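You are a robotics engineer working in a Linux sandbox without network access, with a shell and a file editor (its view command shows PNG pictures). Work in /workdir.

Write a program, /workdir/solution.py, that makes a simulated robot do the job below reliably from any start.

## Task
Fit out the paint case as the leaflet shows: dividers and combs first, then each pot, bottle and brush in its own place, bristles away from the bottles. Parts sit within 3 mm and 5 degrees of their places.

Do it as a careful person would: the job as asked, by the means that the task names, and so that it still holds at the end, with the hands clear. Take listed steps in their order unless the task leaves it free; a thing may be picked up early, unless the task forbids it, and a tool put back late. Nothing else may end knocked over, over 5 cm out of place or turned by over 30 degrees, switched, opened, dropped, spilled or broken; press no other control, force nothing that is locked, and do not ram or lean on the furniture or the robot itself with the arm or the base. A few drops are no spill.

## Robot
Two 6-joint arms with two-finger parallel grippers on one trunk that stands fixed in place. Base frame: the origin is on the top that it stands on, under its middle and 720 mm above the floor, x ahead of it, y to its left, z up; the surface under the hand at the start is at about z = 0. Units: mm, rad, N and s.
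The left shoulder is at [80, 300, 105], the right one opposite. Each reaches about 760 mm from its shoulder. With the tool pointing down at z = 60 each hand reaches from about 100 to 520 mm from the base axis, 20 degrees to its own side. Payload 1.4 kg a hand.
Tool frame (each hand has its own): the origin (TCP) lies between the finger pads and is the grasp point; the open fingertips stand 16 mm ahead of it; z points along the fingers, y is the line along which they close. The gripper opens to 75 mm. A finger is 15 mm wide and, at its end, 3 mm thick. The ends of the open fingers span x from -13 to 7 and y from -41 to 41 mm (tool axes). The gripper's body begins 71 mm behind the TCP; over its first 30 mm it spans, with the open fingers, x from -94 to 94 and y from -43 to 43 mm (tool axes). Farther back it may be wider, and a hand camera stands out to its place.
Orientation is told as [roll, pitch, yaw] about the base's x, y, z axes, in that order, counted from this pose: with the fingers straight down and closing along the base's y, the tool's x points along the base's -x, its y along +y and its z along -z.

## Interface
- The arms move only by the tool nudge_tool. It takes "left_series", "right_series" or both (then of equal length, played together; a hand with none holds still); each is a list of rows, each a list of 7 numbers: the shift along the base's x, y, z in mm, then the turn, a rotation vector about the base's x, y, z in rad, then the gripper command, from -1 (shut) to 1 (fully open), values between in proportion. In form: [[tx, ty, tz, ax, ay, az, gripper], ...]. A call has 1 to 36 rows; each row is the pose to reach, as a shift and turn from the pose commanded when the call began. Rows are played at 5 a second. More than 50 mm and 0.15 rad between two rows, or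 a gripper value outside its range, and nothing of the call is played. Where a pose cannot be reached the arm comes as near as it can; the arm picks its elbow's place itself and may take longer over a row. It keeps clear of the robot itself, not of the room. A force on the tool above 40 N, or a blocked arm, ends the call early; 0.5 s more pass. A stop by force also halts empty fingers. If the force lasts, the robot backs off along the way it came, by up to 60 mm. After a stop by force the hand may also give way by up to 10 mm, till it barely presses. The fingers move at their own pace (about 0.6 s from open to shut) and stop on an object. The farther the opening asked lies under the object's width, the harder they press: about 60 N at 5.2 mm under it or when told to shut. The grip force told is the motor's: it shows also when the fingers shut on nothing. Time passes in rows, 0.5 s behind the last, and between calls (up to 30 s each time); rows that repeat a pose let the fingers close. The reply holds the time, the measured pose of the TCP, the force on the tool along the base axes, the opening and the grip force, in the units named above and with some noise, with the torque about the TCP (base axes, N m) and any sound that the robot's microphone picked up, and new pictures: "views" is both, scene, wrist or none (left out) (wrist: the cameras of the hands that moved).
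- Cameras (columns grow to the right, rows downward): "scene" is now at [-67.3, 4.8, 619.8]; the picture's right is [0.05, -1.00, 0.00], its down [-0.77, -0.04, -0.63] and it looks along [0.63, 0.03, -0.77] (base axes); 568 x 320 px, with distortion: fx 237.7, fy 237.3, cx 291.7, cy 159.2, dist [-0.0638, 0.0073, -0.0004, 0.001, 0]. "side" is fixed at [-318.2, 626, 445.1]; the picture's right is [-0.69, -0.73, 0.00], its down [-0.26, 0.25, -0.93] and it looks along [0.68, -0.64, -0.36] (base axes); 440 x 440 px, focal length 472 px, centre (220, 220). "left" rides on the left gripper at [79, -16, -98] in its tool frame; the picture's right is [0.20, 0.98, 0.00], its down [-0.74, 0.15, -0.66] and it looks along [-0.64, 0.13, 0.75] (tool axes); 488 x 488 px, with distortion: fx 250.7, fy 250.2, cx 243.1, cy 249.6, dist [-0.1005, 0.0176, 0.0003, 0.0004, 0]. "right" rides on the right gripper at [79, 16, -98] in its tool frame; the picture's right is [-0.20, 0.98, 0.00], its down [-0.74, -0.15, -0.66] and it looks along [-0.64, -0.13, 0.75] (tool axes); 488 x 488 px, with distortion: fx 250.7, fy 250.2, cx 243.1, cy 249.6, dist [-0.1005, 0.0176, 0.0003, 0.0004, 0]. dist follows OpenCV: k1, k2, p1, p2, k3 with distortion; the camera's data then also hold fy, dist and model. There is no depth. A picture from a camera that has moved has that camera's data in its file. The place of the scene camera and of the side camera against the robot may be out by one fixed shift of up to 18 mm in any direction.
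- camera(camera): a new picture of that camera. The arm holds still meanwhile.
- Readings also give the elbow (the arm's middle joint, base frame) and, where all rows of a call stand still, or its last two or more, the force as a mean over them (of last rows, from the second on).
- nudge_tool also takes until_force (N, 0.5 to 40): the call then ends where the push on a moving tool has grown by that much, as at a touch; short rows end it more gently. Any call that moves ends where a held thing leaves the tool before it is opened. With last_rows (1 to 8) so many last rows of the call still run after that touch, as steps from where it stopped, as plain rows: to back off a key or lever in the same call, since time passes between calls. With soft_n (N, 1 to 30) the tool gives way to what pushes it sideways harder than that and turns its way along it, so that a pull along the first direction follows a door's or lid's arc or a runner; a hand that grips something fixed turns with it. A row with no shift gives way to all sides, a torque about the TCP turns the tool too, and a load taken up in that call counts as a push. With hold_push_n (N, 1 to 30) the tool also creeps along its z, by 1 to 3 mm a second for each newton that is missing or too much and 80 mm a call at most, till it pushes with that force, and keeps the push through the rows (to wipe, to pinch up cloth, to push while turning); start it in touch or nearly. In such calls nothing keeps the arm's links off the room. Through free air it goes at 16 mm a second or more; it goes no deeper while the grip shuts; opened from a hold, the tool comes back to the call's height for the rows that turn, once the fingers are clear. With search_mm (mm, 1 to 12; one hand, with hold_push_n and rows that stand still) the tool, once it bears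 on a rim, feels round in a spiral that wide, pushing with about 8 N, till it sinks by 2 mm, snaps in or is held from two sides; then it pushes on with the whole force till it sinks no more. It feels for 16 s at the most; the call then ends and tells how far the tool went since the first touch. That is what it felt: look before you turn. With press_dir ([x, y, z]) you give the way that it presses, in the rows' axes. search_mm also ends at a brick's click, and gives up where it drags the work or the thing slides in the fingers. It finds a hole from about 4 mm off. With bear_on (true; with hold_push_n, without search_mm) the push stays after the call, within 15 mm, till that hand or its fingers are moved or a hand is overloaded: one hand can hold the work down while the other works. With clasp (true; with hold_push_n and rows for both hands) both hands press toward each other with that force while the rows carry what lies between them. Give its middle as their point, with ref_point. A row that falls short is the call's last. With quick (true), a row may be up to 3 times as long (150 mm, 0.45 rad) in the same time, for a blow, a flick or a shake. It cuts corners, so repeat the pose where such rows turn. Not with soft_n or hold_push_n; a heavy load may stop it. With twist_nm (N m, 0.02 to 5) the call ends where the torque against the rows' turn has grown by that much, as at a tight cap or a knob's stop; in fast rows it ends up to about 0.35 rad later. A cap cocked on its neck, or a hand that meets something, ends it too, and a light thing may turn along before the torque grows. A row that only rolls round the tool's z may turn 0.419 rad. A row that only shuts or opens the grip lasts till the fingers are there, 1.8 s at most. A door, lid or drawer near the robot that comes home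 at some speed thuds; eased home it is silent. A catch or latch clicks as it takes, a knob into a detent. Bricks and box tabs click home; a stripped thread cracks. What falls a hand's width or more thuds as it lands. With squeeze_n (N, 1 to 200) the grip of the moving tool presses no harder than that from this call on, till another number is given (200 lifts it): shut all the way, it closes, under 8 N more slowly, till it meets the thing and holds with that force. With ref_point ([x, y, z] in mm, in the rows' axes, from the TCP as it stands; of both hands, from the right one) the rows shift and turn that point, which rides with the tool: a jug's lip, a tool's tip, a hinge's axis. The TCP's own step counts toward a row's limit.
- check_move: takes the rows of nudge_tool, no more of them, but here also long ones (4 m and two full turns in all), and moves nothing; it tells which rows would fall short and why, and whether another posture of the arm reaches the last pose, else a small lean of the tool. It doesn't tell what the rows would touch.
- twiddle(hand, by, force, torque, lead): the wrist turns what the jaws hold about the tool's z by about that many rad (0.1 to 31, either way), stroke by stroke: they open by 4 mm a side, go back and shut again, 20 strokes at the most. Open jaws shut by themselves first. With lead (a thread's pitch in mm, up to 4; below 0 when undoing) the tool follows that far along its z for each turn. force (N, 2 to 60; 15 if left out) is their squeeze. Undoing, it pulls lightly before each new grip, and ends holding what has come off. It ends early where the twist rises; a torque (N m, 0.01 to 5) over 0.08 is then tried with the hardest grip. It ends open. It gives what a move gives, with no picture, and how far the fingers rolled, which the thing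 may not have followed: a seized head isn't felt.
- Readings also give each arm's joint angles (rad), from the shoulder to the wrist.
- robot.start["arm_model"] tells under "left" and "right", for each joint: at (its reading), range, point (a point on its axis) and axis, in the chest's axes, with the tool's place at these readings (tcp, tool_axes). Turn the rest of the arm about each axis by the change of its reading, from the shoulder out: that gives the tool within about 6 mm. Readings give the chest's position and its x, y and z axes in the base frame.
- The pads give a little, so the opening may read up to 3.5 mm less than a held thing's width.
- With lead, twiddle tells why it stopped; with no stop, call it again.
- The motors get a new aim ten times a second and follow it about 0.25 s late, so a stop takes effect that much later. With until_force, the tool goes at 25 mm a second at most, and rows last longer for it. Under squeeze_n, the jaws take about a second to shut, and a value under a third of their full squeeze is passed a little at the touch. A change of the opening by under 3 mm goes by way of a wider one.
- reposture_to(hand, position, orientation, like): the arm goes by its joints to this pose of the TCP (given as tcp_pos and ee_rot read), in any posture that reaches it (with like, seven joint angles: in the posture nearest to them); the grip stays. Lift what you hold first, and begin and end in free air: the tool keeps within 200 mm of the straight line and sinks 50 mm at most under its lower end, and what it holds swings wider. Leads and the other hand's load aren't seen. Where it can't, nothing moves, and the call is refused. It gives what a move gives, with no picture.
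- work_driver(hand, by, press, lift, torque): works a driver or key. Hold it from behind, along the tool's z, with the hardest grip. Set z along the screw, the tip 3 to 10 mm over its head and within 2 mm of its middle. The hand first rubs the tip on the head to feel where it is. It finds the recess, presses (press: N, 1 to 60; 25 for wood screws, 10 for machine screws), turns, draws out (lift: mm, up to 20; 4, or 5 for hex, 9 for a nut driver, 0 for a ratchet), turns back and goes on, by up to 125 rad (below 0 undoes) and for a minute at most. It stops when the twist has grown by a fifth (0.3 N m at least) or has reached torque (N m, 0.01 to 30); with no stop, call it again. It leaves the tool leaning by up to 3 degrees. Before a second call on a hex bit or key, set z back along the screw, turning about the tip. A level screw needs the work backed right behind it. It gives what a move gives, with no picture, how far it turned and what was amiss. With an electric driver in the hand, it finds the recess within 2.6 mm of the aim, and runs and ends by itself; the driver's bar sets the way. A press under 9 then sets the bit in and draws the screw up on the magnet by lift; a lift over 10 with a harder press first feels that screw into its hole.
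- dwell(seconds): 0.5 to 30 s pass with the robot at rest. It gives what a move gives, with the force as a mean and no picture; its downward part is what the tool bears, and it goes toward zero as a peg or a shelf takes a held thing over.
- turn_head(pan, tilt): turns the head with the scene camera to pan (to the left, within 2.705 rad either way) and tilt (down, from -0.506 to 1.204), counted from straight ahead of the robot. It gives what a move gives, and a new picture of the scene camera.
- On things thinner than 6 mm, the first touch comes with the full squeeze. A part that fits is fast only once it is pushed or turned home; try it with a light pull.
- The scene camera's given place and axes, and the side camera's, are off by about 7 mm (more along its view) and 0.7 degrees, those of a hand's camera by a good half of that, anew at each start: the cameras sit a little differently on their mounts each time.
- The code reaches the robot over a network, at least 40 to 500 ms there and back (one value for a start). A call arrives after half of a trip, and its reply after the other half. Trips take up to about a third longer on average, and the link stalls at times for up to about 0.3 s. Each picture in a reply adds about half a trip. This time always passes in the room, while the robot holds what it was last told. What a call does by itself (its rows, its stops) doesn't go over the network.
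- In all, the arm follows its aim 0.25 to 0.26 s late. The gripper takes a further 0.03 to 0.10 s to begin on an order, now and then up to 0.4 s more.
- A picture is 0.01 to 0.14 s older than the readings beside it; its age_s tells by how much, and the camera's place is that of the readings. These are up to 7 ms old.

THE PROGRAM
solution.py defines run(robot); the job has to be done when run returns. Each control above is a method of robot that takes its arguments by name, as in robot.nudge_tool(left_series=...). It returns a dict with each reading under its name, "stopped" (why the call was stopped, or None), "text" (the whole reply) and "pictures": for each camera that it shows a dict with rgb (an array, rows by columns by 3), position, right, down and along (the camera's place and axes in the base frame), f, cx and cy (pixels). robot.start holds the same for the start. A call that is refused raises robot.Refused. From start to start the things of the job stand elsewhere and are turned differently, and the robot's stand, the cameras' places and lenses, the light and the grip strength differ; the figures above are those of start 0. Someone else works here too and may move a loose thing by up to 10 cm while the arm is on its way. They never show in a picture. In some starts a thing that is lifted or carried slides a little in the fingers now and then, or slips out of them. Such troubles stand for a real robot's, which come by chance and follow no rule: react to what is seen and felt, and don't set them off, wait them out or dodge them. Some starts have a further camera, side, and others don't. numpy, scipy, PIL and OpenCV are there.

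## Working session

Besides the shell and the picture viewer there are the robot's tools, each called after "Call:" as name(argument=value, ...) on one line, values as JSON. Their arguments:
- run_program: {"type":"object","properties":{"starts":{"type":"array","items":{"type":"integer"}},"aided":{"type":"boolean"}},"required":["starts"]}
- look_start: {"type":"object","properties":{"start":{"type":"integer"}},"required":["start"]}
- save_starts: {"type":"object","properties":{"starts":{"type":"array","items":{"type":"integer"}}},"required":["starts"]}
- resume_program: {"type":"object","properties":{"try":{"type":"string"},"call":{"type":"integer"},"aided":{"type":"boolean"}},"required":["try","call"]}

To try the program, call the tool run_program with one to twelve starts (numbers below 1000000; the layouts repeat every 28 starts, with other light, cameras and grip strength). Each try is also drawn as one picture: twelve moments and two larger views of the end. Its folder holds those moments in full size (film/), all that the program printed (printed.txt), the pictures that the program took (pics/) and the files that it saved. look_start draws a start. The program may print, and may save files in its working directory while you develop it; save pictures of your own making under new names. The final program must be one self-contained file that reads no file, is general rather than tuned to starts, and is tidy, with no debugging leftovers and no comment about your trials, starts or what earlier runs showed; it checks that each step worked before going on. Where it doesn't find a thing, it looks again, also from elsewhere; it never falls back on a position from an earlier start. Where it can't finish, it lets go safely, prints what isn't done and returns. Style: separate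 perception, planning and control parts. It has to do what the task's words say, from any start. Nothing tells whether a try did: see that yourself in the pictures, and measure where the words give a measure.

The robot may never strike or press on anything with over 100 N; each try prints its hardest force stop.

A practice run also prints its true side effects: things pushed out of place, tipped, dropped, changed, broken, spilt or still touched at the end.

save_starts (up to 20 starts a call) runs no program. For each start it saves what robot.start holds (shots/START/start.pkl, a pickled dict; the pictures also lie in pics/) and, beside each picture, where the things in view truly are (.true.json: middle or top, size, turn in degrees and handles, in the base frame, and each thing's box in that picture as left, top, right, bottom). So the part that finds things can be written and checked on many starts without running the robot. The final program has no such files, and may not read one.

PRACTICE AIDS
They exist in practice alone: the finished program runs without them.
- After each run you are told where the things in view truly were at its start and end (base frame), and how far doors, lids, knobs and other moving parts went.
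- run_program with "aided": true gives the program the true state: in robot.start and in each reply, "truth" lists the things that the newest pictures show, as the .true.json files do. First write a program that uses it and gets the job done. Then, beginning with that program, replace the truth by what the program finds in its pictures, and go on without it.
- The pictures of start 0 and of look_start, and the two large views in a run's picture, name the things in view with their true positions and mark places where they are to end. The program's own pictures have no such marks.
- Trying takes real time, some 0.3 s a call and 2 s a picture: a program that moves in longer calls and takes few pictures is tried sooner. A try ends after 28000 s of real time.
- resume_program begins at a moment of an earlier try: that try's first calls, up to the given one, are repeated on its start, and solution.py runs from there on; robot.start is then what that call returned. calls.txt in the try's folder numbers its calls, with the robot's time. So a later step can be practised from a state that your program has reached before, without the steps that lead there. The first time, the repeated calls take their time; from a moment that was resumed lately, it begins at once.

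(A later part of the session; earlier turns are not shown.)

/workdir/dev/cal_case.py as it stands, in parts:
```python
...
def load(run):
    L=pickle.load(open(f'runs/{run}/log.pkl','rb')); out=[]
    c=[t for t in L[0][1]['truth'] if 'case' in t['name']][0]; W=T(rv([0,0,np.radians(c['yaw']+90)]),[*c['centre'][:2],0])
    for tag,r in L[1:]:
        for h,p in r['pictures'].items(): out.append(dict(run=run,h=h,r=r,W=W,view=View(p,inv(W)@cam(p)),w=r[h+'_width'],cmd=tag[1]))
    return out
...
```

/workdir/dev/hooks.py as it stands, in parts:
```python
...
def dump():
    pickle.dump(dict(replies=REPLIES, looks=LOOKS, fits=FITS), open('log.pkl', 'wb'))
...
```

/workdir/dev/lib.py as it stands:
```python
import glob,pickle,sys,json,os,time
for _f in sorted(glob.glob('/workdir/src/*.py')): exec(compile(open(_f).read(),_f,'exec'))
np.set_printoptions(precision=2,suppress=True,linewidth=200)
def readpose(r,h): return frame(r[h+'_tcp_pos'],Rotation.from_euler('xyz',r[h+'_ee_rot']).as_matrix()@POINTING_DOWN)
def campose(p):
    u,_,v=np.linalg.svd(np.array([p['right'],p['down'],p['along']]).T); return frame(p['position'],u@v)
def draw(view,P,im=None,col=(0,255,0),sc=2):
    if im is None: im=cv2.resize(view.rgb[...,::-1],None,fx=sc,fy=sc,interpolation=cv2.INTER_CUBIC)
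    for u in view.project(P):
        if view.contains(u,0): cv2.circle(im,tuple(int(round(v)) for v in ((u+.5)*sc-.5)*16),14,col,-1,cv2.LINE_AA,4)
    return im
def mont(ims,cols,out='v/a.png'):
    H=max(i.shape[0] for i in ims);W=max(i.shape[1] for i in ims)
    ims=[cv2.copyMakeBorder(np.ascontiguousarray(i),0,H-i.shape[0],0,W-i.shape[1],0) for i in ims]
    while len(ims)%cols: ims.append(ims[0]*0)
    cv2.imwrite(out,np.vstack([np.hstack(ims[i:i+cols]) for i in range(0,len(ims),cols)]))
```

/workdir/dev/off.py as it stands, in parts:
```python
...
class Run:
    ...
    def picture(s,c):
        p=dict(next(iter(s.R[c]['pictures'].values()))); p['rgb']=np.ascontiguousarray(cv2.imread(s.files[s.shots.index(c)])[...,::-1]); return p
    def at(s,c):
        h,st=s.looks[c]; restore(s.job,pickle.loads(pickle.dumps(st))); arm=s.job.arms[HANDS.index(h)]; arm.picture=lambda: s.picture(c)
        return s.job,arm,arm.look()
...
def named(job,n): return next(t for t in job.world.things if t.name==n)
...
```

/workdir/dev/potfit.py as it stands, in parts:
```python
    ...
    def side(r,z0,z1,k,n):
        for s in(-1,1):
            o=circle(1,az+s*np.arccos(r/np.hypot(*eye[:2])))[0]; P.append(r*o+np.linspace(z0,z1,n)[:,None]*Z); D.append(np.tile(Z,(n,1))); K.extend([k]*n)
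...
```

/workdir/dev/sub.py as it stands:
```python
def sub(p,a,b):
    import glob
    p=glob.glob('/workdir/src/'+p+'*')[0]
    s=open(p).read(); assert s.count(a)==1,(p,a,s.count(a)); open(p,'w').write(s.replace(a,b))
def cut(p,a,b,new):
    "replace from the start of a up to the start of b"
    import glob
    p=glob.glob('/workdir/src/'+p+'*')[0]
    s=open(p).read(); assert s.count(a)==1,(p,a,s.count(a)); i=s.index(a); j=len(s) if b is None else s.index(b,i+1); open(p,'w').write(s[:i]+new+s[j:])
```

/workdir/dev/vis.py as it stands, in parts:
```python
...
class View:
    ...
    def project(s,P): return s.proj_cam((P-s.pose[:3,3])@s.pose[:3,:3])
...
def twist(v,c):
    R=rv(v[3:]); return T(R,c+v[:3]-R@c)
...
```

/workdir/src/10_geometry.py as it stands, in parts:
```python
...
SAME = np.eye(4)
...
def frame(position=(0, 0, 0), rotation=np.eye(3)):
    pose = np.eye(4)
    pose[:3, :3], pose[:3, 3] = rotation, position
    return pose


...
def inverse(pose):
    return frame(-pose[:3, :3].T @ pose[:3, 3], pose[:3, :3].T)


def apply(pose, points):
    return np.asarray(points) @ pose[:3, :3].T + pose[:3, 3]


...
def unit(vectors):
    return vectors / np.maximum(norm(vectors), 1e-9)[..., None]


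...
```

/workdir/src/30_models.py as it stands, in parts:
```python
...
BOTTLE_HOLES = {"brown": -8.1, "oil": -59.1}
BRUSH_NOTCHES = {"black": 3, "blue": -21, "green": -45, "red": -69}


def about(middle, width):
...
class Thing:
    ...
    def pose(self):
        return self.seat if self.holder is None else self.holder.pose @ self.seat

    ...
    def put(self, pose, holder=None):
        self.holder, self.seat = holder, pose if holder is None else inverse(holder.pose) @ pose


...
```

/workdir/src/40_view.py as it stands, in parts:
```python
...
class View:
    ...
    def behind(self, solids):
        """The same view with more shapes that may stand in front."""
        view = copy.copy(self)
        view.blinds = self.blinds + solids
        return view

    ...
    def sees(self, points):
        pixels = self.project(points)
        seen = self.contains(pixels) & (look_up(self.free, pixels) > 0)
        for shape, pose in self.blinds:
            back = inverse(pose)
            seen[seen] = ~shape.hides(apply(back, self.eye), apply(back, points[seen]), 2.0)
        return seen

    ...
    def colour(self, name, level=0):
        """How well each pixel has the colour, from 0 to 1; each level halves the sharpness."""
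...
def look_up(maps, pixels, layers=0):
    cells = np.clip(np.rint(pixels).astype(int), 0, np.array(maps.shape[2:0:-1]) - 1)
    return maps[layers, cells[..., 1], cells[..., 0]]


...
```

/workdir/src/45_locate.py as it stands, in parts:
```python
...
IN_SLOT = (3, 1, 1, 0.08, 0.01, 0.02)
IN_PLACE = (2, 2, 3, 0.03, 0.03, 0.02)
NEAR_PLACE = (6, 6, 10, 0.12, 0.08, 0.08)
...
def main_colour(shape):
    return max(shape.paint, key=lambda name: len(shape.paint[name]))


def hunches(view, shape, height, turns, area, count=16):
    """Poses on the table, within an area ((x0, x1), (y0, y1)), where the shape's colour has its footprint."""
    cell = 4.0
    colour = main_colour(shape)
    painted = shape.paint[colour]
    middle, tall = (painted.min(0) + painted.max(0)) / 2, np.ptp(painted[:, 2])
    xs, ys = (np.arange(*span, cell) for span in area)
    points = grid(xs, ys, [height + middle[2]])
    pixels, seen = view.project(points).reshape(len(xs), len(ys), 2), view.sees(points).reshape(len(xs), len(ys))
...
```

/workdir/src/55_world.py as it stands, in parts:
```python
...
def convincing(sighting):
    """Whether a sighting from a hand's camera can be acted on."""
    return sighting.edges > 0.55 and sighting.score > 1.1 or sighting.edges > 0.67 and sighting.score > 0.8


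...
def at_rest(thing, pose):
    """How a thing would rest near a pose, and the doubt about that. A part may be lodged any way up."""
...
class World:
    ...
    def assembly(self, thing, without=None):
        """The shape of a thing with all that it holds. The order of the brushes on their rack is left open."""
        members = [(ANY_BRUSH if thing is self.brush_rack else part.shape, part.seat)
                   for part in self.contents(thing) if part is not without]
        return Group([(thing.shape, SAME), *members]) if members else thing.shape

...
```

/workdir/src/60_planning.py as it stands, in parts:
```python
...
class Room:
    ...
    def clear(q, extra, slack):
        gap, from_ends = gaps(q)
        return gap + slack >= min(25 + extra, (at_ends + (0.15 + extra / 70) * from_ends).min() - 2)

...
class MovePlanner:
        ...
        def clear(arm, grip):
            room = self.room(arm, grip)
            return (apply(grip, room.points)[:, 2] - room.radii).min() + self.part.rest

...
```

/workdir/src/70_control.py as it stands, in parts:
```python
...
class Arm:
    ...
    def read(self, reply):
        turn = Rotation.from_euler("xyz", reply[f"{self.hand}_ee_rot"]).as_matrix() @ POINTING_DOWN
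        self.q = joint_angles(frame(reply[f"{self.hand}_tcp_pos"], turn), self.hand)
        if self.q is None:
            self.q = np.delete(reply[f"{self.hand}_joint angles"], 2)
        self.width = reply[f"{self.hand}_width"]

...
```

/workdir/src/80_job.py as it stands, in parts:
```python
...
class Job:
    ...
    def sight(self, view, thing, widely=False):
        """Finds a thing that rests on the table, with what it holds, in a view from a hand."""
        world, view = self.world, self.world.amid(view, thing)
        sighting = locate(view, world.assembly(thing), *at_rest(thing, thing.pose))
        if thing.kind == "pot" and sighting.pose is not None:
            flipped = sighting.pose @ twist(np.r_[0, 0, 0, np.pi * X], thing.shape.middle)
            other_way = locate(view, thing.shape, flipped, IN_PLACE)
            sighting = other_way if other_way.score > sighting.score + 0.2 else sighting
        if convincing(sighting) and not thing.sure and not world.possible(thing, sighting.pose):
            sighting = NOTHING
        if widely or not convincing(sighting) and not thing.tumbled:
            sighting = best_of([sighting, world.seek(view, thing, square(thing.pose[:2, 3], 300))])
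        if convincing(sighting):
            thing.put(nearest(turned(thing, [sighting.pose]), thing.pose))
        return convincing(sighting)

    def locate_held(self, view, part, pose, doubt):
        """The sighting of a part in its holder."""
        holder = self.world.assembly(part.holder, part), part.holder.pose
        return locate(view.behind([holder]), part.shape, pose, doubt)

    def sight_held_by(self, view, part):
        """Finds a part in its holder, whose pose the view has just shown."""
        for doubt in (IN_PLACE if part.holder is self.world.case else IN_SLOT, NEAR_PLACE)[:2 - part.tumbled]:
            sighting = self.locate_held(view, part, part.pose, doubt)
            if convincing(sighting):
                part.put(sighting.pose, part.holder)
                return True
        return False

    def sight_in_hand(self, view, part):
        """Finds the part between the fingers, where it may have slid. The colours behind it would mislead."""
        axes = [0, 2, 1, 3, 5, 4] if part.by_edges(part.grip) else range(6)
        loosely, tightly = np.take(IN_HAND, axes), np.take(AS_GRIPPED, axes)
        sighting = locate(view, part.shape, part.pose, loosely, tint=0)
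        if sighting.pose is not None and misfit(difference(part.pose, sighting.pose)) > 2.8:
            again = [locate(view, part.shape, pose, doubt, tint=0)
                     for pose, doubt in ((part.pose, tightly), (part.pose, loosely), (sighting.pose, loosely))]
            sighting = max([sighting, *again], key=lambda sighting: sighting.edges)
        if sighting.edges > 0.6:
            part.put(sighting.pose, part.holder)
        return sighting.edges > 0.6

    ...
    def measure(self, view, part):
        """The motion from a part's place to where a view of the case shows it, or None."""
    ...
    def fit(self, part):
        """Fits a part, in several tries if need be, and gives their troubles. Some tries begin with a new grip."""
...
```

```bash
cd /workdir; sed -n 1,176p src/45_locate.py
```

```text
# =============================================================================
# Perception: fitting shapes to pictures
# =============================================================================

Sighting = collections.namedtuple("Sighting", "pose edges colour score shown")
NOTHING = Sighting(None, 0.0, 0.0, 0.0, 0.0)

# How well the poses of things are known: deviations along and about their own axes.
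BEHIND_CASE = (20, 30, 3, 0.003, 0.02, 0.06)
IN_HAND = (6, 0.3, 7, 0.005, 0.12, 0.006)
AS_GRIPPED = (2.5, 0.3, 2.5, 0.005, 0.015, 0.006)
IN_OTHER_HAND = (5, 5, 4, 0.03, 0.03, 0.03)
IN_SLOT = (3, 1, 1, 0.08, 0.01, 0.02)
IN_PLACE = (2, 2, 3, 0.03, 0.03, 0.02)
NEAR_PLACE = (6, 6, 10, 0.12, 0.08, 0.08)
SEATED = (2.5, 2.5, 0.25, 0.002, 0.002, 0.006)
SETTLED = (5, 5, 3, 0.01, 0.01, 0.03)
AGREED = (2, 2, 2, 0.02, 0.02, 0.02)


def resting_doubt(thing, attitude, shift=10.0, turn=0.08):
    """The deviations of a thing that rests on the table in an attitude."""
    up = np.abs(attitude[2, :3]) > 0.5
    return np.r_[np.where(up, 3, shift), np.where(up, turn, 0.01) * (1, 1, 0.1 if thing.round else 1)]


def fallen_doubt(thing):
    """The deviations of a part that is lodged any way up."""
    sway = min(0.12, 5 / thing.shape.radius)
    return np.array([4, 4, 4, *((sway, sway, 0.001) if thing.round else (0.12 if thing.flat else 0.001, sway, sway))])


def thinned(count, most):
    return RANDOM.permutation(count)[:most]


def visible_edges(view, shape, pose):
    """The shape's edge points and directions, in its own frame, that the view should show."""
    points, directions = shape.edges(apply(inverse(pose), view.eye))
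    placed = apply(pose, points)
    length = view.normals(placed, directions @ pose[:3, :3].T)[2]
    keep = view.sees(placed) & (length * norm(placed - view.eye) > 0.2 * view.focal[0])
    return points[keep], directions[keep]


class Pattern:
    """What a view should show of a shape near a pose: edges, coloured points, and points just outside."""

    def __init__(self, view, shape, pose, most=120):
        self.view, self.pose, self.pivot = view, pose, shape.middle
        eye = apply(inverse(pose), view.eye)
        points, directions = visible_edges(view, shape, pose)
        beside = unit(np.cross(directions, points - eye)) * max(4, 2.5 * norm(shape.middle - eye) / view.focal[0])
        outside = np.vstack([points + beside, points - beside])
        outside = outside[~shape.hides(eye, 3 * outside - 2 * eye, 1.5) & view.sees(apply(pose, outside))]
        self.outside = outside[thinned(len(outside), most // 2)]
        kept = thinned(len(points), most)
        self.points, self.directions = points[kept], directions[kept]
        facing = {name: own[~shape.hides(eye, own)] for name, own in shape.paint.items()}
        seen = {name: own[view.sees(apply(pose, own))] for name, own in facing.items()}
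        total = sum(map(len, seen.values()))
        self.shown = total / max(1, sum(map(len, facing.values())))
        self.paint = {name: (len(own) / total, own[thinned(len(own), most // 2)])
                      for name, own in seen.items() if len(own)}
        self.enough = len(points) >= 12 and len(outside) > 0

    def mistaken(self, twins):
        """Whether the colour of a twin shows more than the shape's own."""
        for name in set(self.paint) & set(twins):
            pixels = self.view.project(apply(self.pose, self.paint[name][1]))
            shares = {twin: look_up(self.view.colour(twin), pixels).mean() for twin in twins}
            return max(shares.values()) > shares[name] + 0.15
        return False

    def score(self, motions, level):
        """Agreement of edges, of colours, and of the table around, for each motion of the shape in its own frame."""
        view = self.view
        turns = (self.pose[:3, :3] @ Rotation.from_rotvec(motions[:, 3:]).as_matrix()).transpose(0, 2, 1)
        origins = apply(self.pose, motions[:, None, :3] + self.pivot)

        def pixels(points):
            return view.project((points - self.pivot) @ turns + origins)

        def share(maps, at, layers=0):
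            return (look_up(maps, at, layers) * view.contains(at, 0)).mean(1)

        at = pixels(self.points)
        along = pixels(self.points + 0.1 * self.directions) - at
        around, colour = pixels(self.outside), np.zeros(len(motions))
        for name, (weight, points) in self.paint.items():
            maps = view.colour(name, level)
            colour += weight * (share(maps, pixels(points)) - 0.5 * share(maps, around))
        return share(view.edges(level), at, layer_of(along)), colour, 0.3 * share(view.colour("grey", level), around)


def search(view, shape, pose, doubt, tint, modes=6):
    """The likeliest few motions (own frame) of a shape whose pose is known to within doubt, best first."""
    pattern = Pattern(view, shape, pose)
    if not pattern.enough:
        return []
    pixels_per_mm = view.focal[0] / np.median(norm(apply(pose, pattern.points) - view.eye))
    lever = np.r_[np.ones(3), np.full(3, 0.6 * shape.radius)]
    blur = (doubt * lever).max() * pixels_per_mm

    def merit(steps, step):
        level = int(np.clip(np.log2(max(step * blur, 1) / 1.5), 0, LEVELS - 1))
        return (1, tint, tint) @ np.array(pattern.score(steps * doubt, level)) - 0.008 * (steps ** 2).sum(1)

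    steps = 1.2 * RANDOM.normal(size=(int(np.clip(blur * 80, 200, 1500)), 6))
    steps, best = steps[np.argsort(-merit(steps, 0.3))], []
    while len(steps) and len(best) < modes:
        best.append(steps[0])
        steps = steps[norm((steps - steps[0]) * doubt * lever) * pixels_per_mm > max(0.5 * blur, 3)]
    best, step = np.array(best), 0.45
    while True:
        stride = np.minimum(step * blur / pixels_per_mm / (doubt * lever), 0.6)
        tries = best[:, None] + stride * RANDOM.normal(size=(len(best), 90, 6)) * np.linspace(0, 1.2, 90)[:, None]
        merits = merit(tries.reshape(-1, 6), step).reshape(len(best), -1)
        order = np.argsort(-merits.max(1))[:max(2, len(best) - 1)]
        best, step = tries[np.arange(len(best)), merits.argmax(1)][order], step * 0.6
        if step * blur < 0.6:
            return best[:2] * doubt


def edge_step(view, placed, directions, reach, basis, rising=False):
    """How edge points move across the picture with a twist in the basis, how far they should, and their weights."""
    pixels, normals, _ = view.normals(placed, directions)
    offsets, strength = find_edges(view.tone, pixels, normals, reach, rising)
    slope = np.stack([((view.project(placed + 0.01 * axis) - pixels) * normals).sum(1) / 0.01
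                      for axis in basis[:3, :3].T], 1)
    rates = np.c_[slope, np.cross(apply(inverse(basis), placed), slope)]
    return rates, offsets, strength / (strength + 5) * view.contains(pixels)


def robust_step(rates, offsets, weights, motion, doubt, reach):
    """The change of a motion that fits the edges, with the motion's size held by its doubt."""
    step = np.zeros(len(motion))
    for scale in (0.7, 0.4, 0.3, 0.3):
        trust = weights / (1 + ((offsets - rates @ step) / max(0.6, reach * scale)) ** 2) ** 2
        step = np.linalg.solve((rates.T * trust) @ rates + np.diag(doubt ** -2.0),
                               (rates.T * trust) @ offsets - motion / doubt ** 2)
    return step


def fit(view, shape, pose, doubt, tint, motion):
    """Draws the shape's edges onto the picture's, beginning with a motion from the pose."""
    for reaches in ((4, 3, 3), (2.5, 2, 2, 1.5)):
        points, directions = visible_edges(view, shape, pose @ twist(motion, shape.middle))
        if len(points) < 12:
            return NOTHING
        for reach in reaches:
            now = pose @ twist(motion, shape.middle)
            basis = frame(apply(now, shape.middle), pose[:3, :3])
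            rates, offsets, weights = edge_step(view, apply(now, points), directions @ now[:3, :3].T, reach, basis)
            motion = motion + robust_step(rates, offsets, weights, motion, doubt, reach)
    now = pose @ twist(motion, shape.middle)
    pattern = Pattern(view, shape, now, 400)
    if not pattern.enough or tint and pattern.mistaken(shape.twins):
        return NOTHING
    clear, colour, alone = np.ravel(pattern.score(np.zeros((1, 6)), 0))
    fresh = view.is_fresh(*view.normals(apply(now, points), directions @ now[:3, :3].T)[:2])
    edges = np.mean(fresh * (weights > 0) * (np.abs(offsets) < 1)) / max(fresh.mean(), 0.75)
    score = clear + 0.5 * edges + tint * (colour + alone - 0.7 * (1 - pattern.shown))
    return Sighting(now, edges, colour, score - 0.008 * ((motion / doubt) ** 2).sum(), pattern.shown)


def locate(view, shape, pose, doubt, tint=1.0):
    """The best sighting of a shape near a pose.

    doubt holds the six deviations in the shape's own frame; tint is how much colours count beside edges.
    """
    doubt = np.asarray(doubt, float)
    motions = [np.zeros(6), *search(view, shape, pose, doubt, tint)]
    return best_of([fit(view, shape, pose, doubt, tint, motion) for motion in motions])
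```

```bash
cd /workdir; export OMP_NUM_THREADS=1; cat > dev/slide.py <<'E'
exec(open('dev/off.py').read())
import sys
base_locate=locate
LOG=[]
def locate(view,shape,pose,doubt,tint=1.0):
    s=base_locate(view,shape,pose,doubt,tint); LOG.append((view,shape,s,tint)); return s
for name in sys.argv[1:]:
    R=Run(name); L=open(R.dir+'/log.txt').read().split('\n'); todo={}
    for l in L:
        m=re.match(r"(\d+)   locate \['(\w+ brush)'\]",l)
        if m and int(m[1]) in R.looks: todo.setdefault(int(m[1]),m[2])
    for c,n in todo.items():
        job,arm,view=R.at(c); part=named(job,n); LOG.clear(); h=part.holder
        if h in job.arms: ok=job.sight_in_hand(view,part); w='hand'
        elif h: ok=job.sight(view,h) and job.sight_held_by(view,part); w=h.name[:5]
        else: ok=job.sight(view,part); w='table'
        if not ok: continue
        v,shape,s,tint=max((r for r in LOG if r[1] is part.shape),key=lambda r:r[2].score)
        sh=np.arange(-56,57,8)
        F=[fit(v,shape,s.pose@frame(d*X),np.array((4,1,3,.001,.03,.02)),tint,np.zeros(6)) for d in sh]
        b=max(F,key=lambda f:f.score); d=(inverse(s.pose)@b.pose)[0,3]
        far=[f for f in F if f.pose is not None and abs((inverse(b.pose)@f.pose)[0,3])>8]; r=max(far,key=lambda f:f.score)
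        print(name[4:],c,n[:5],w,'e%.2f s%.2f'%(s.edges,s.score),'| best %5.1f e%.2f s%.2f'%(d,b.edges,b.score),'| next %5.1f e%.2f s%.2f  gap %.2f'%((inverse(s.pose)@r.pose)[0,3],r.edges,r.score,b.score-r.score),'<<<<' if abs(d)>5 else '')
E
(python dev/slide.py 040_start3 040_start20 040_start25 > /tmp/a.txt &  python dev/slide.py 040_start12 040_start55 040_start7 > /tmp/b.txt; wait); cat /tmp/a.txt /tmp/b.txt > /tmp/c.txt; grep "<<<" /tmp/c.txt; echo; grep -v "<<<" /tmp/c.txt | awk '{print $4,$NF}' | sort | awk '{a[$1]=a[$1]" "$2} END{for(k in a) print k,a[k]}'
```

```text
start3 164 black hand e0.83 s0.95 | best  40.0 e0.78 s1.06 | next  56.0 e0.78 s1.04  gap 0.02 <<<<
start3 229 blue  brush e0.74 s1.26 | best  40.1 e0.90 s1.74 | next  31.6 e0.82 s1.62  gap 0.12 <<<<
start3 236 blue  hand e0.68 s0.85 | best  56.0 e0.80 s1.04 | next  32.0 e0.79 s1.03  gap 0.01 <<<<
start3 246 blue  case e0.74 s1.23 | best  31.6 e0.80 s1.51 | next  48.5 e0.58 s1.27  gap 0.24 <<<<
start3 254 blue  case e0.69 s1.21 | best  24.4 e0.79 s1.64 | next  15.7 e0.75 s1.51  gap 0.14 <<<<
start3 257 blue  case e0.75 s1.31 | best  25.8 e0.85 s1.65 | next  39.7 e0.80 s1.52  gap 0.13 <<<<
start3 269 blue  case e0.67 s1.32 | best  31.5 e0.72 s1.48 | next  39.7 e0.65 s1.45  gap 0.03 <<<<
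start3 276 blue  hand e0.72 s0.82 | best  48.0 e0.90 s1.03 | next  15.6 e0.74 s0.83  gap 0.21 <<<<
start3 279 blue  hand e0.69 s0.88 | best  40.0 e0.92 s1.15 | next  56.0 e0.87 s1.10  gap 0.05 <<<<
start3 288 blue  case e0.66 s1.12 | best  23.5 e0.76 s1.34 | next   8.8 e0.75 s1.32  gap 0.02 <<<<
start3 296 blue  case e0.58 s1.29 | best  15.4 e0.79 s1.57 | next  24.2 e0.62 s1.41  gap 0.15 <<<<
start3 299 blue  case e0.71 s1.45 | best  15.1 e0.92 s1.76 | next  24.2 e0.84 s1.61  gap 0.15 <<<<
start3 306 blue  case e0.62 s1.33 | best   8.2 e0.80 s1.55 | next  22.9 e0.83 s1.40  gap 0.15 <<<<
start3 404 red b brush e0.63 s1.11 | best  16.1 e0.85 s1.51 | next  24.2 e0.76 s1.38  gap 0.13 <<<<
start3 420 red b hand e0.63 s0.78 | best  40.1 e0.71 s0.78 | next  -0.3 e0.64 s0.78  gap 0.00 <<<<
start20 581 black hand e0.82 s0.92 | best  40.1 e0.84 s1.00 | next  56.1 e0.82 s1.00  gap 0.00 <<<<
start20 697 red b brush e0.77 s1.43 | best -15.2 e0.75 s1.55 | next  15.9 e0.74 s1.54  gap 0.01 <<<<
start20 704 red b hand e0.78 s0.81 | best  56.1 e0.77 s0.89 | next  -0.2 e0.71 s0.78  gap 0.11 <<<<
start20 707 red b hand e0.75 s0.81 | best  56.1 e0.74 s0.88 | next  30.1 e0.80 s0.84  gap 0.04 <<<<
start20 719 red b case e0.78 s1.41 | best  24.4 e0.65 s1.52 | next  41.6 e0.66 s1.51  gap 0.01 <<<<
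start25 166 black hand e0.87 s0.96 | best  48.0 e0.88 s1.09 | next   0.0 e0.87 s0.97  gap 0.11 <<<<
start25 204 blue  hand e0.86 s0.92 | best  40.0 e0.86 s0.96 | next  56.0 e0.82 s0.93  gap 0.03 <<<<
start25 221 green brush e0.87 s1.33 | best  40.3 e0.70 s1.40 | next  54.8 e0.70 s1.36  gap 0.05 <<<<
start12 199 black hand e0.83 s0.93 | best  56.0 e0.76 s0.98 | next  48.0 e0.76 s0.97  gap 0.02 <<<<
start12 232 blue  brush e0.79 s1.16 | best  26.0 e0.89 s1.69 | next  40.4 e0.79 s1.54  gap 0.14 <<<<
start12 239 blue  hand e0.77 s0.89 | best  48.0 e0.90 s1.00 | next  25.3 e0.88 s0.91  gap 0.09 <<<<
start12 249 blue  case e0.77 s1.35 | best  26.0 e0.85 s1.74 | next  16.7 e0.69 s1.49  gap 0.25 <<<<
start12 252 blue  case e0.73 s1.26 | best  16.9 e0.73 s1.55 | next   7.9 e0.58 s1.33  gap 0.22 <<<<
start12 256 blue  case e0.73 s1.27 | best  22.8 e0.93 s1.64 | next  33.6 e0.78 s1.61  gap 0.03 <<<<
start12 270 blue  case e0.64 s1.19 | best   8.9 e0.88 s1.41 | next  23.3 e0.77 s1.31  gap 0.10 <<<<
start12 285 blue  case e0.69 s1.23 | best  -8.2 e0.74 s1.29 | next  38.8 e0.90 s1.23  gap 0.07 <<<<
start12 306 blue  hand e0.72 s0.93 | best -24.1 e0.82 s1.01 | next -16.0 e0.77 s0.97  gap 0.03 <<<<
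start12 395 red b brush e0.75 s1.25 | best  40.4 e0.90 s1.73 | next  23.6 e0.82 s1.60  gap 0.13 <<<<
start12 398 red b brush e0.63 s1.14 | best  30.9 e0.70 s1.74 | next  22.6 e0.77 s1.66  gap 0.08 <<<<
start12 404 red b brush e0.75 s1.24 | best  32.5 e0.82 s1.56 | next  54.6 e0.79 s1.54  gap 0.01 <<<<
start12 411 red b hand e0.72 s0.78 | best  56.0 e0.88 s0.96 | next  31.6 e0.81 s0.85  gap 0.12 <<<<
start12 419 red b case e0.67 s1.31 | best  23.4 e0.62 s1.46 | next  31.6 e0.56 s1.42  gap 0.05 <<<<
start12 423 red b case e0.80 s1.24 | best  25.2 e0.80 s1.61 | next  39.4 e0.64 s1.48  gap 0.14 <<<<
start12 426 red b case e0.63 s1.27 | best  22.8 e0.75 s1.76 | next  31.9 e0.63 s1.55  gap 0.21 <<<<
start55 769 blue  brush e0.60 s1.19 | best -16.0 e0.75 s1.52 | next -25.2 e0.72 s1.47  gap 0.05 <<<<
start7 197 blue  brush e0.59 s1.25 | best  23.2 e1.00 s1.71 | next   8.1 e0.54 s1.28  gap 0.43 <<<<
start7 305 red b brush e0.81 s1.41 | best  -6.6 e0.99 s1.96 | next -24.4 e0.69 s1.52  gap 0.44 <<<<
start7 312 red b hand e0.89 s0.96 | best -48.0 e0.87 s0.98 | next   0.0 e0.89 s0.96  gap 0.02 <<<<

table  0.13 0.14 0.15 0.18 0.21 0.22 0.24 0.29 0.30 0.31 0.39 0.41 0.44
hand  0.01 0.03 0.05 0.06 0.06 0.08 0.08 0.09 0.11 0.12 0.12 0.13 0.15 0.16 0.17 0.20 0.24 0.24 0.26 0.27 0.27 0.27 0.27 0.28 0.32 0.35 0.43 0.56
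b  0.02 0.08 0.08 0.10 0.11 0.12 0.12 0.13 0.14 0.15 0.15 0.15 0.16 0.17 0.18 0.19 0.19 0.20 0.20 0.22 0.22 0.24 0.26 0.27 0.29 0.29 0.30 0.30 0.35 0.35 0.38 0.41 0.45 0.46
case  0.02 0.03 0.05 0.06 0.09 0.10 0.10 0.11 0.12 0.13 0.13 0.16 0.16 0.17 0.17 0.17 0.18 0.18 0.19 0.22 0.22 0.23 0.23 0.24 0.24 0.24 0.25 0.27 0.27 0.29 0.30 0.31 0.31 0.32 0.34 0.36
brush  0.02 0.05 0.05 0.09 0.10 0.11 0.11 0.13 0.13 0.13 0.14 0.16 0.18 0.18 0.25 0.26 0.35 0.43 0.46 0.54
```

```bash
cd /workdir; export OMP_NUM_THREADS=1; cat > dev/slide2.py <<'E'
exec(open('dev/off.py').read())
import sys
base_locate=locate
LOG=[]
def locate(view,shape,pose,doubt,tint=1.0):
    s=base_locate(view,shape,pose,doubt,tint); LOG.append((view,shape,s,tint)); return s
rows=[]
for name in sys.argv[2:]:
    R=Run(name); L=open(R.dir+'/log.txt').read().split('\n'); todo={}
    for l in L:
        m=re.match(r"(\d+)   locate \['(\w+ brush)'\]",l)
        if m and int(m[1]) in R.looks: todo.setdefault(int(m[1]),m[2])
    for c,n in todo.items():
        job,arm,view=R.at(c); part=named(job,n); LOG.clear(); h=part.holder
        if h in job.arms: continue
        elif h: ok=job.sight(view,h) and job.sight_held_by(view,part); w=h.name[:5]
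        else: ok=job.sight(view,part); w='table'
        if not ok: continue
        v,shape,s,tint=max((r for r in LOG if r[1] is part.shape),key=lambda r:r[2].score)
        xs=np.arange(-170,171.); P=apply(s.pose,np.outer(xs,X)); side=unit(np.cross(s.pose[:3,0],P-v.eye))
        pts=P[None]+side[None]*np.arange(-8,8.1,1)[:,None,None]
        px=v.project(pts).astype(np.float32); rgb=R.picture(c)['rgb']
        strip=cv2.remap(rgb,px[...,0],px[...,1],cv2.INTER_LINEAR); sees=v.sees(P)
        col=look_up(v.colour(n.split()[0]),px[6:11]).mean(0); wood=look_up(v.colour('pale wood'),px[7:10]).mean(0)
        rows.append(dict(name=name,c=c,n=n,w=w,e=s.edges,s=s.score,strip=strip,sees=sees,col=col,wood=wood))
pickle.dump(rows,open(sys.argv[1],'wb'))
E
(python dev/slide2.py /tmp/a.pkl 040_start3 040_start20 040_start25 &  python dev/slide2.py /tmp/b.pkl 040_start12 040_start55 040_start7; wait)
cat > dev/slide3.py <<'E'
import pickle,numpy as np,cv2,sys
rows=pickle.load(open('/tmp/a.pkl','rb'))+pickle.load(open('/tmp/b.pkl','rb')); print(len(rows))
xs=np.arange(-170,171.); sh=np.arange(-70,71); tiles=[]
for r in rows:
    ev=(r['col']-0.35)*r['sees']
    m=np.array([ev[(xs>-95+d)&(xs<44+d)].sum() for d in sh])-0.03*np.abs(sh); d=sh[m.argmax()]; gain=m.max()-m[70]
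    t=np.full((26,341+85,3),255,np.uint8); t[:17,:341]=r['strip']; t[17:21,:341]=np.where(r['sees'][:,None],(r['col']*255).clip(0,255)[:,None]*np.ones(3),(255,0,255))
    for x in(-95,44,95): t[21:25,170+x]=(255,0,0); 
    for x in(-95,44): t[21:25,170+x+d]=(0,160,0)
    cv2.putText(t,'%s %d'%(r['name'][9:],r['c']),(343,10),0,.35,(0,0,0)); cv2.putText(t,'%d g%.1f'%(d,gain),(343,22),0,.35,(255,0,0) if abs(d)>5 else (0,0,0)); tiles.append(t)
tiles+=[tiles[0]*0]*(-len(tiles)%4); k=len(tiles)//4
cv2.imwrite('v/a.png',np.hstack([np.vstack(tiles[i*k:(i+1)*k]) for i in range(4)])[...,::-1])
E
python dev/slide3.py
```

```text
117
```

View /workdir/v/a.png

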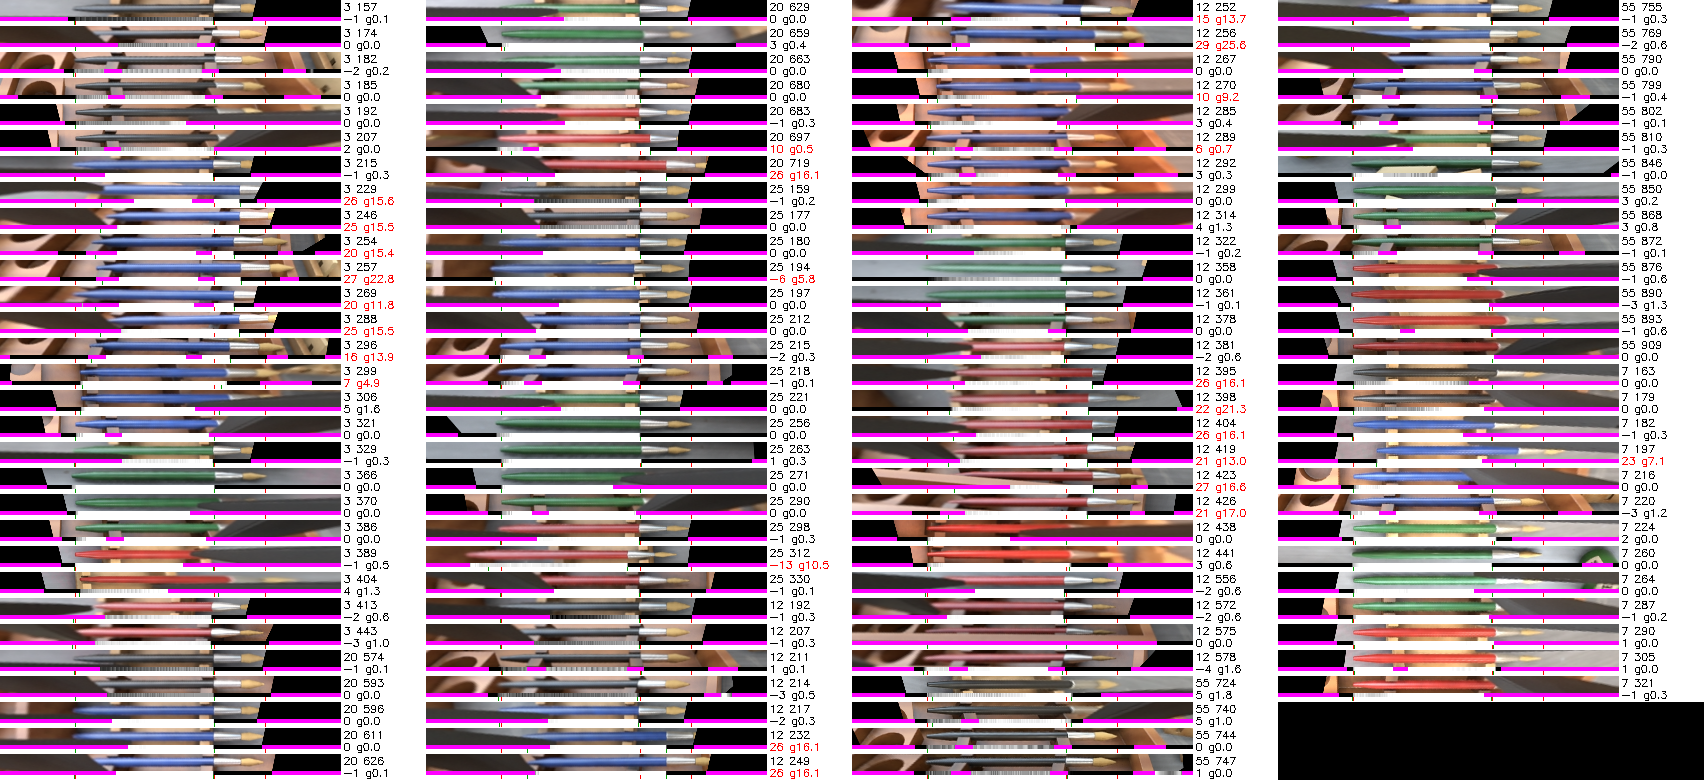

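```bash
cd /workdir; export OMP_NUM_THREADS=1; grep -n "def colour" -A32 src/40_view.py | head -80; grep -n '"black"' -B3 -A3 src/40_view.py; cat > dev/slide4.py <<'E'
import pickle,numpy as np
rows=pickle.load(open('/tmp/a.pkl','rb'))+pickle.load(open('/tmp/b.pkl','rb'))
xs=np.arange(-170,171.); sh=np.arange(-70,71)
def est(col,sees):
    mid=np.abs(xs+25.5)<45
    level=max(0.25,(col*sees)[mid].sum()/max(1,sees[mid].sum()))
    ev=(np.minimum(col/level,1)-0.5)*sees
    m=np.array([ev[np.abs(xs+25.5-d)<69.5].sum() for d in sh])-0.03*np.abs(sh); return sh[m.argmax()],m.max()-m[70],level
for r in rows:
    d,g,l=est(r['col'],r['sees'])
    if r['n'][:5]=='black' or g>1.5:
        print(r['name'][9:],r['c'],r['n'][:5],r['w'],'level %.2f'%l,d,'%.1f'%g,'|',[(k,int(est(np.roll(r['col'],k),np.roll(r['sees'],k))[0]),round(float(est(np.roll(r['col'],k),np.roll(r['sees'],k))[1]),1)) for k in(-40,-20,20,40)] if r['n'][:5]=='black' else '')
E
python dev/slide4.py
```

```text
130:    def colour(self, name, level=0):
131-        """How well each pixel has the colour, from 0 to 1; each level halves the sharpness."""
132-        if (name, level) not in self.maps:
133-            if level:
134-                match = cv2.GaussianBlur(self.colour(name, level - 1)[0], (0, 0), 0.9 * 2 ** (level - 1))
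135-            else:
136-                (hue, saturation, value), (hues, saturations, values) = self.hsv(), COLOURS[name]
137-                match = within(saturation, saturations, 0.1) * within(np.log(value), np.log(values), 0.25)
138-                if hues:
139-                    match *= within((hue + 40) % 360 - 40, hues, 6)
140-            self.maps[name, level] = match.astype(np.float32)[None]
141-        return self.maps[name, level]
142-
143-    def edges(self, level=0):
144-        """For each direction, how clearly each pixel shows an edge across it, from 0 to 1."""
145-        if level not in self.maps:
146-            if level:
147-                wider = np.ones((2 ** (level - 1) + 1 | 1,) * 2)
148-                maps = [cv2.blur(cv2.dilate(layer, wider), (2 ** level + 1,) * 2) for layer in self.edges(level - 1)]
149-            else:
150-                gx, gy = (cv2.Sobel(np.sqrt(self.tone), -1, *order) * 2 for order in ((1, 0), (0, 1)))
151-                xx, xy, yy = (gx * gx).mean(2), (gx * gy).mean(2), (gy * gy).mean(2)
152-                maps = []
153-                for c, s in circle(2 * DIRECTIONS)[:DIRECTIONS, :2].astype(np.float32):
154-                    across = np.maximum(xx * c * c + 2 * xy * c * s + yy * s * s, 0)
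155-                    clear = np.maximum(np.sqrt(across) - 1.5 * np.sqrt(np.maximum(xx + yy - across, 0)) - 0.5, 0)
156-                    maps.append(cv2.GaussianBlur(clear / (clear + 4), (0, 0), 0.8))
157-                maps = maps * self.fresh
158-            self.maps[level] = np.array(maps)
159-        return self.maps[level]
160-
161-    def busy(self):
162-        """How thickly clear edges that aren't accounted for lie around each pixel."""
17-    "purple": ((258, 305), (0.2, 1.1), (0.25, 3.0)),
18-    "oil": ((32, 52), (0.33, 1.1), (0.45, 3.0)),
19-    "brown": ((-8, 34), (0.11, 1.1), (0.08, 0.9)),
20:    "black": (None, (-0.1, 0.3), (0.01, 0.66)),
21-    "white": (None, (-0.1, 0.24), (1.22, 9.0)),
22-    "grey": (None, (-0.1, 0.11), (0.62, 1.3)),
23-}
3 157 black brush level 0.33 -1 0.5 | [(-40, -41, 26.0), (-20, -21, 12.1), (20, 19, 12.4), (40, 39, 21.8)]
3 174 black case level 0.56 0 0.0 | [(-40, -39, 17.2), (-20, -19, 8.0), (20, 3, 1.4), (40, 23, 10.7)]
3 182 black case level 0.73 -2 0.3 | [(-40, -42, 28.6), (-20, -22, 12.7), (20, 18, 8.5), (40, 38, 17.9)]
3 185 black case level 0.80 0 0.0 | [(-40, -39, 24.1), (-20, -19, 8.6), (20, 20, 14.8), (40, 40, 34.1)]
3 192 black case level 0.69 0 0.0 | [(-40, -37, 6.9), (-20, -17, 3.5), (20, 20, 4.9), (40, 40, 10.3)]
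3 207 black case level 0.83 2 0.2 | [(-40, -38, 2.1), (-20, -18, 1.8), (20, 22, 17.4), (40, 40, 26.8)]
3 229 blue  brush level 1.00 25 11.8 | 
3 246 blue  case level 1.00 25 11.8 | 
3 254 blue  case level 1.00 20 13.9 | 
3 257 blue  case level 1.00 27 21.9 | 
3 269 blue  case level 1.00 20 8.9 | 
3 288 blue  case level 0.99 25 11.8 | 
3 296 blue  case level 1.00 16 13.3 | 
3 299 blue  case level 1.00 7 4.9 | 
3 306 blue  case level 1.00 5 2.4 | 
3 404 red b brush level 0.92 5 2.0 | 
20 574 black brush level 0.40 0 0.0 | [(-40, -41, 20.2), (-20, -21, 9.4), (20, 20, 9.0), (40, 40, 18.4)]
20 593 black case level 0.50 0 0.0 | [(-40, -40, 21.9), (-20, -20, 9.4), (20, 20, 9.2), (40, 40, 18.7)]
20 719 red b case level 1.00 26 12.2 | 
25 159 black brush level 0.37 -1 0.2 | [(-40, -41, 20.5), (-20, -21, 9.7), (20, 19, 8.9), (40, 39, 18.3)]
25 177 black case level 0.56 0 0.0 | [(-40, -40, 19.4), (-20, -20, 9.4), (20, 20, 9.4), (40, 40, 18.8)]
25 194 blue  brush level 1.00 -6 5.8 | 
25 312 red b brush level 0.96 -13 10.9 | 
12 192 black brush level 0.25 -1 0.5 | [(-40, -41, 19.3), (-20, -21, 9.9), (20, 19, 8.9), (40, 39, 18.3)]
12 207 black case level 0.47 -1 0.5 | [(-40, -41, 22.4), (-20, -21, 9.8), (20, 19, 8.9), (40, 39, 18.3)]
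12 211 black case level 0.64 1 0.1 | [(-40, -39, 23.1), (-20, -19, 9.2), (20, 21, 9.1), (40, 40, 18.3)]
12 214 black case level 0.40 -3 1.4 | [(-40, -43, 37.9), (-20, -23, 18.6), (20, 17, 12.5), (40, 37, 21.8)]
12 232 blue  brush level 1.00 26 12.2 | 
12 249 blue  case level 0.99 26 12.2 | 
12 252 blue  case level 0.94 15 13.8 | 
12 256 blue  case level 1.00 29 24.9 | 
12 270 blue  case level 0.92 10 9.2 | 
12 395 red b brush level 0.96 26 12.2 | 
12 398 red b brush level 0.95 22 21.3 | 
12 404 red b brush level 0.95 26 12.2 | 
12 419 red b case level 0.99 21 9.9 | 
12 423 red b case level 0.97 27 12.6 | 
12 426 red b case level 0.98 21 15.6 | 
55 724 black brush level 0.88 5 1.4 | [(-40, -35, 27.9), (-20, -15, 10.8), (20, 25, 19.7), (40, 44, 29.6)]
55 740 black case level 0.89 5 1.1 | [(-40, -35, 10.5), (-20, -15, 6.4), (20, 25, 16.6), (40, 42, 25.1)]
55 744 black case level 0.68 -1 0.0 | [(-40, -41, 26.1), (-20, -21, 11.2), (20, 19, 7.2), (40, 39, 15.9)]
55 747 black case level 0.62 0 0.0 | [(-40, -42, 24.1), (-20, -19, 10.7), (20, 18, 7.3), (40, 38, 16.6)]
7 163 black brush level 0.88 0 0.0 | [(-40, -40, 14.1), (-20, -20, 4.8), (20, 20, 7.8), (40, 40, 13.8)]
7 179 black case level 0.77 0 0.0 | [(-40, -39, 3.7), (-20, -19, 3.9), (20, 20, 12.9), (40, 40, 22.2)]
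7 197 blue  brush level 1.00 23 10.6 | 
```

```bash
cd /workdir; export OMP_NUM_THREADS=1; cat > /tmp/ed.py <<'E'
exec(open('dev/sub.py').read())
sub('45','''def hunches(view, shape, height''','''def slid(view, thing, sighting):
    """Corrects the sighting of a brush lengthwise, where its edges tell little, by where its handle's colour shows."""
    if thing.kind != "brush" or sighting.pose is None:
        return sighting
    shape, xs, slides = thing.shape, np.arange(-140, 141), np.arange(-70, 71)
    points = apply(sighting.pose, np.outer(xs + np.mean(HANDLE), X))
    seen, shown = view.sees(points), look_up(view.colour(main_colour(shape)), view.project(points))
    middle = seen & (np.abs(xs) < 45)
    evidence = seen * (np.minimum(shown / max(0.25, shown @ middle / max(1, middle.sum())), 1) - 0.5)
    merits = (np.abs(xs - slides[:, None]) < np.ptp(HANDLE) / 2) @ evidence
    slide = slides[np.argmax(merits - 0.03 * np.abs(slides) - 3 * (slides != 0))]
    if not slide:
        return sighting
    either_way = [twist(np.r_[slide * X, turn * Z], np.mean(HANDLE) * X) for turn in (0, np.pi)]
    same, reversed_ = (locate(view, shape, sighting.pose @ motion, IN_PLACE) for motion in either_way)
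    return reversed_ if reversed_.score > same.score + 0.25 else same


def hunches(view, shape, height''')
sub('30','''BRUSH_NOTCHES = {"black": 3, "blue": -21, "green": -45, "red": -69}
''','''BRUSH_NOTCHES = {"black": 3, "blue": -21, "green": -45, "red": -69}
HANDLE = (-95, 44)  # the coloured length of a brush
''')
sub('80','''        sighting = locate(view, world.assembly(thing), *at_rest(thing, thing.pose))
''','''        sighting = slid(view, thing, locate(view, world.assembly(thing), *at_rest(thing, thing.pose)))
''')
cut('80','''    def locate_held(self''','''    def sight_in_hand''','''    def locate_held(self, view, part, pose, doubt):
        """The sighting of a part in its holder."""
        view = view.behind([(self.world.assembly(part.holder, part), part.holder.pose)])
        return slid(view, part, locate(view, part.shape, pose, doubt))

    def sight_held_by(self, view, part):
        """Finds a part in its holder, whose pose the view has just shown."""
        in_case = part.holder is self.world.case
        least = 0.75 if part.flat and not in_case else 0  # an empty slot in a rack looks much like a divider
        for doubt in (IN_PLACE if in_case else IN_SLOT, NEAR_PLACE)[:2 - part.tumbled]:
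            sighting = self.locate_held(view, part, part.pose, doubt)
            if convincing(sighting) and sighting.edges > least:
                part.put(sighting.pose, part.holder)
                return True
        return False

''')
E
python /tmp/ed.py; cat > dev/slide5.py <<'E'
exec(open('dev/off.py').read())
import sys
base=slid; base_locate=locate; LOG=[]
def locate(*a,**k):
    s=base_locate(*a,**k); LOG.append(s); return s
def slid(view,thing,s):
    r=base(view,thing,s)
    if r is not s:
        m=inverse(s.pose)@r.pose if r.pose is not None else SAME*0
        print(name[9:],c,n[:5],'e%.2f s%.2f -> x%.0f dir%+.0f e%.2f s%.2f'%(s.edges,s.score,m[0,3],m[0,0],r.edges,r.score),'rev-same %.2f'%(LOG[-1].score-LOG[-2].score),convincing(s),convincing(r))
    return r
for name in sys.argv[1:]:
    R=Run(name); L=open(R.dir+'/log.txt').read().split('\n'); todo={}
    for l in L:
        m=re.match(r"(\d+)   locate \['(\w+ brush)'\]",l)
        if m and int(m[1]) in R.looks: todo.setdefault(int(m[1]),m[2])
    for c,n in todo.items():
        job,arm,view=R.at(c); part=named(job,n); h=part.holder
        if h in job.arms: continue
        elif h: ok=job.sight(view,h) and (job.measure(view,part) if h is job.world.case else job.sight_held_by(view,part))
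        else: ok=job.sight(view,part)
E
(python dev/slide5.py 040_start3 040_start20 040_start25 > /tmp/a.txt &  python dev/slide5.py 040_start12 040_start55 040_start7 > /tmp/b.txt; wait); cat /tmp/a.txt /tmp/b.txt
```

```text
3 157 black e0.86 s1.20 -> x70 dir+1 e0.73 s0.95 rev-same -0.12 True True
3 229 blue  e0.31 s0.49 -> x-37 dir+1 e0.41 s0.52 rev-same 0.01 False False
3 229 blue  e0.69 s0.94 -> x19 dir+1 e0.93 s1.63 rev-same -0.46 True True
3 246 blue  e0.63 s1.15 -> x21 dir+1 e0.78 s1.50 rev-same -0.01 True True
3 254 blue  e0.66 s1.17 -> x21 dir+1 e0.82 s1.70 rev-same -0.37 True True
3 257 blue  e0.75 s1.29 -> x26 dir+1 e0.85 s1.68 rev-same -0.27 True True
3 269 blue  e0.57 s1.24 -> x16 dir+1 e0.71 s1.51 rev-same -0.09 True True
3 288 blue  e0.59 s1.09 -> x23 dir+1 e0.73 s1.37 rev-same 0.01 False True
3 296 blue  e0.57 s1.34 -> x12 dir+1 e0.81 s1.63 rev-same -0.28 True True
3 299 blue  e0.76 s1.41 -> x10 dir+1 e0.88 s1.80 rev-same -0.48 True True
3 343 green e0.24 s0.00 -> x-72 dir+1 e0.46 s0.49 rev-same -0.49 False False
3 343 green e0.49 s0.16 -> x-67 dir+1 e0.34 s0.64 rev-same -0.64 False False
3 404 red b e0.48 s0.92 -> x31 dir+1 e0.99 s1.56 rev-same -0.65 False True
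20 643 green e0.36 s0.20 -> x-70 dir+1 e0.40 s0.79 rev-same -0.73 False False
20 654 green e0.48 s0.25 -> x-64 dir+1 e0.33 s0.55 rev-same -0.55 False False
20 654 green e0.49 s0.25 -> x-64 dir+1 e0.34 s0.55 rev-same -0.55 False False
20 697 red b e0.54 s0.63 -> x71 dir+1 e0.61 s0.96 rev-same -0.06 False False
20 719 red b e0.77 s1.42 -> x27 dir+1 e0.79 s1.60 rev-same 0.03 True True
25 194 blue  e0.41 s0.53 -> x-12 dir+1 e0.84 s1.55 rev-same -0.58 False True
25 235 green e0.39 s0.27 -> x-71 dir+1 e0.49 s0.71 rev-same -0.71 False False
25 250 green e0.28 s0.18 -> x-70 dir+1 e0.37 s0.36 rev-same -0.36 False False
25 250 green e0.36 s0.25 -> x-70 dir+1 e0.33 s0.35 rev-same -0.35 False False
25 312 red b e0.41 s0.65 -> x-25 dir+1 e0.88 s1.60 rev-same -0.28 False True
12 192 black e0.82 s1.17 -> x-72 dir+1 e0.47 s0.54 rev-same -0.22 True False
12 192 black e0.86 s1.18 -> x-71 dir+1 e0.47 s0.53 rev-same -0.14 True False
12 232 blue  e0.78 s1.16 -> x26 dir+1 e0.90 s1.69 rev-same 0.06 True True
12 249 blue  e0.77 s1.38 -> x26 dir+1 e0.85 s1.75 rev-same -0.07 True True
12 252 blue  e0.66 s1.23 -> x16 dir+1 e0.81 s1.62 rev-same -0.21 True True
12 256 blue  e0.73 s1.27 -> x29 dir+1 e0.81 s1.77 rev-same -0.29 True True
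12 267 blue  e0.57 s1.02 -> x21 dir+1 e0.88 s1.35 rev-same -0.45 False True
12 270 blue  e0.64 s1.17 -> x9 dir+1 e0.88 s1.42 rev-same -0.16 True True
12 336 green e0.37 s0.21 -> x-71 dir+1 e0.49 s0.70 rev-same -0.68 False False
12 341 green e0.20 s0.26 -> x-69 dir+1 e0.30 s0.38 rev-same -0.12 False False
12 341 green e0.21 s0.44 -> x-69 dir+1 e0.34 s0.46 rev-same -0.12 False False
12 346 green e0.50 s0.17 -> x-67 dir+1 e0.35 s0.73 rev-same -0.73 False False
12 346 green e0.50 s0.17 -> x-66 dir+1 e0.40 s0.75 rev-same -0.75 False False
12 350 green e0.31 s0.36 -> x12 dir+1 e0.22 s0.23 rev-same 0.05 False False
12 395 red b e0.64 s1.03 -> x34 dir+1 e0.88 s1.75 rev-same -0.22 False True
12 398 red b e0.63 s1.06 -> x34 dir+1 e0.78 s1.76 rev-same -0.50 False True
12 401 red b e0.67 s0.99 -> x25 dir+1 e0.69 s1.70 rev-same -0.49 True True
12 404 red b e0.75 s1.24 -> x27 dir+1 e0.85 s1.72 rev-same -0.23 True True
12 419 red b e0.70 s1.33 -> x23 dir+1 e0.70 s1.67 rev-same -0.17 True True
12 423 red b e0.80 s1.24 -> x25 dir+1 e0.82 s1.62 rev-same -0.08 True True
12 426 red b e0.61 s1.25 -> x22 dir+1 e0.77 s1.78 rev-same -0.51 True True
12 438 red b e0.40 s0.89 -> x25 dir+1 e0.71 s1.44 rev-same -0.53 False True
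55 769 blue  e0.32 s0.53 -> x-68 dir+1 e0.39 s0.67 rev-same -0.10 False False
55 769 blue  e0.54 s0.91 -> x-12 dir+1 e0.72 s1.51 rev-same -0.23 False True
55 824 green e0.30 s0.05 -> x0 dir+0 e0.00 s0.00 rev-same 0.00 False False
55 824 green e0.47 s0.34 -> x-70 dir+1 e0.53 s0.80 rev-same -0.56 False False
55 828 green e0.20 s0.25 -> x-70 dir+1 e0.27 s0.14 rev-same -0.14 False False
55 828 green e0.27 s0.36 -> x-69 dir+1 e0.39 s0.39 rev-same -0.31 False False
7 179 black e1.00 s1.52 -> x67 dir+1 e0.79 s1.01 rev-same 0.00 True True
7 197 blue  e0.59 s1.21 -> x23 dir+1 e1.00 s1.67 rev-same -0.56 True True
7 242 green e0.35 s0.21 -> x19 dir-1 e0.52 s0.39 rev-same 0.33 False False
7 242 green e0.31 s0.48 -> x-67 dir+1 e0.32 s0.31 rev-same -0.12 False False
7 254 green e0.49 s0.62 -> x-69 dir+1 e0.44 s0.35 rev-same -0.20 False False
7 254 green e0.50 s0.64 -> x-68 dir+1 e0.43 s0.35 rev-same -0.20 False False
```

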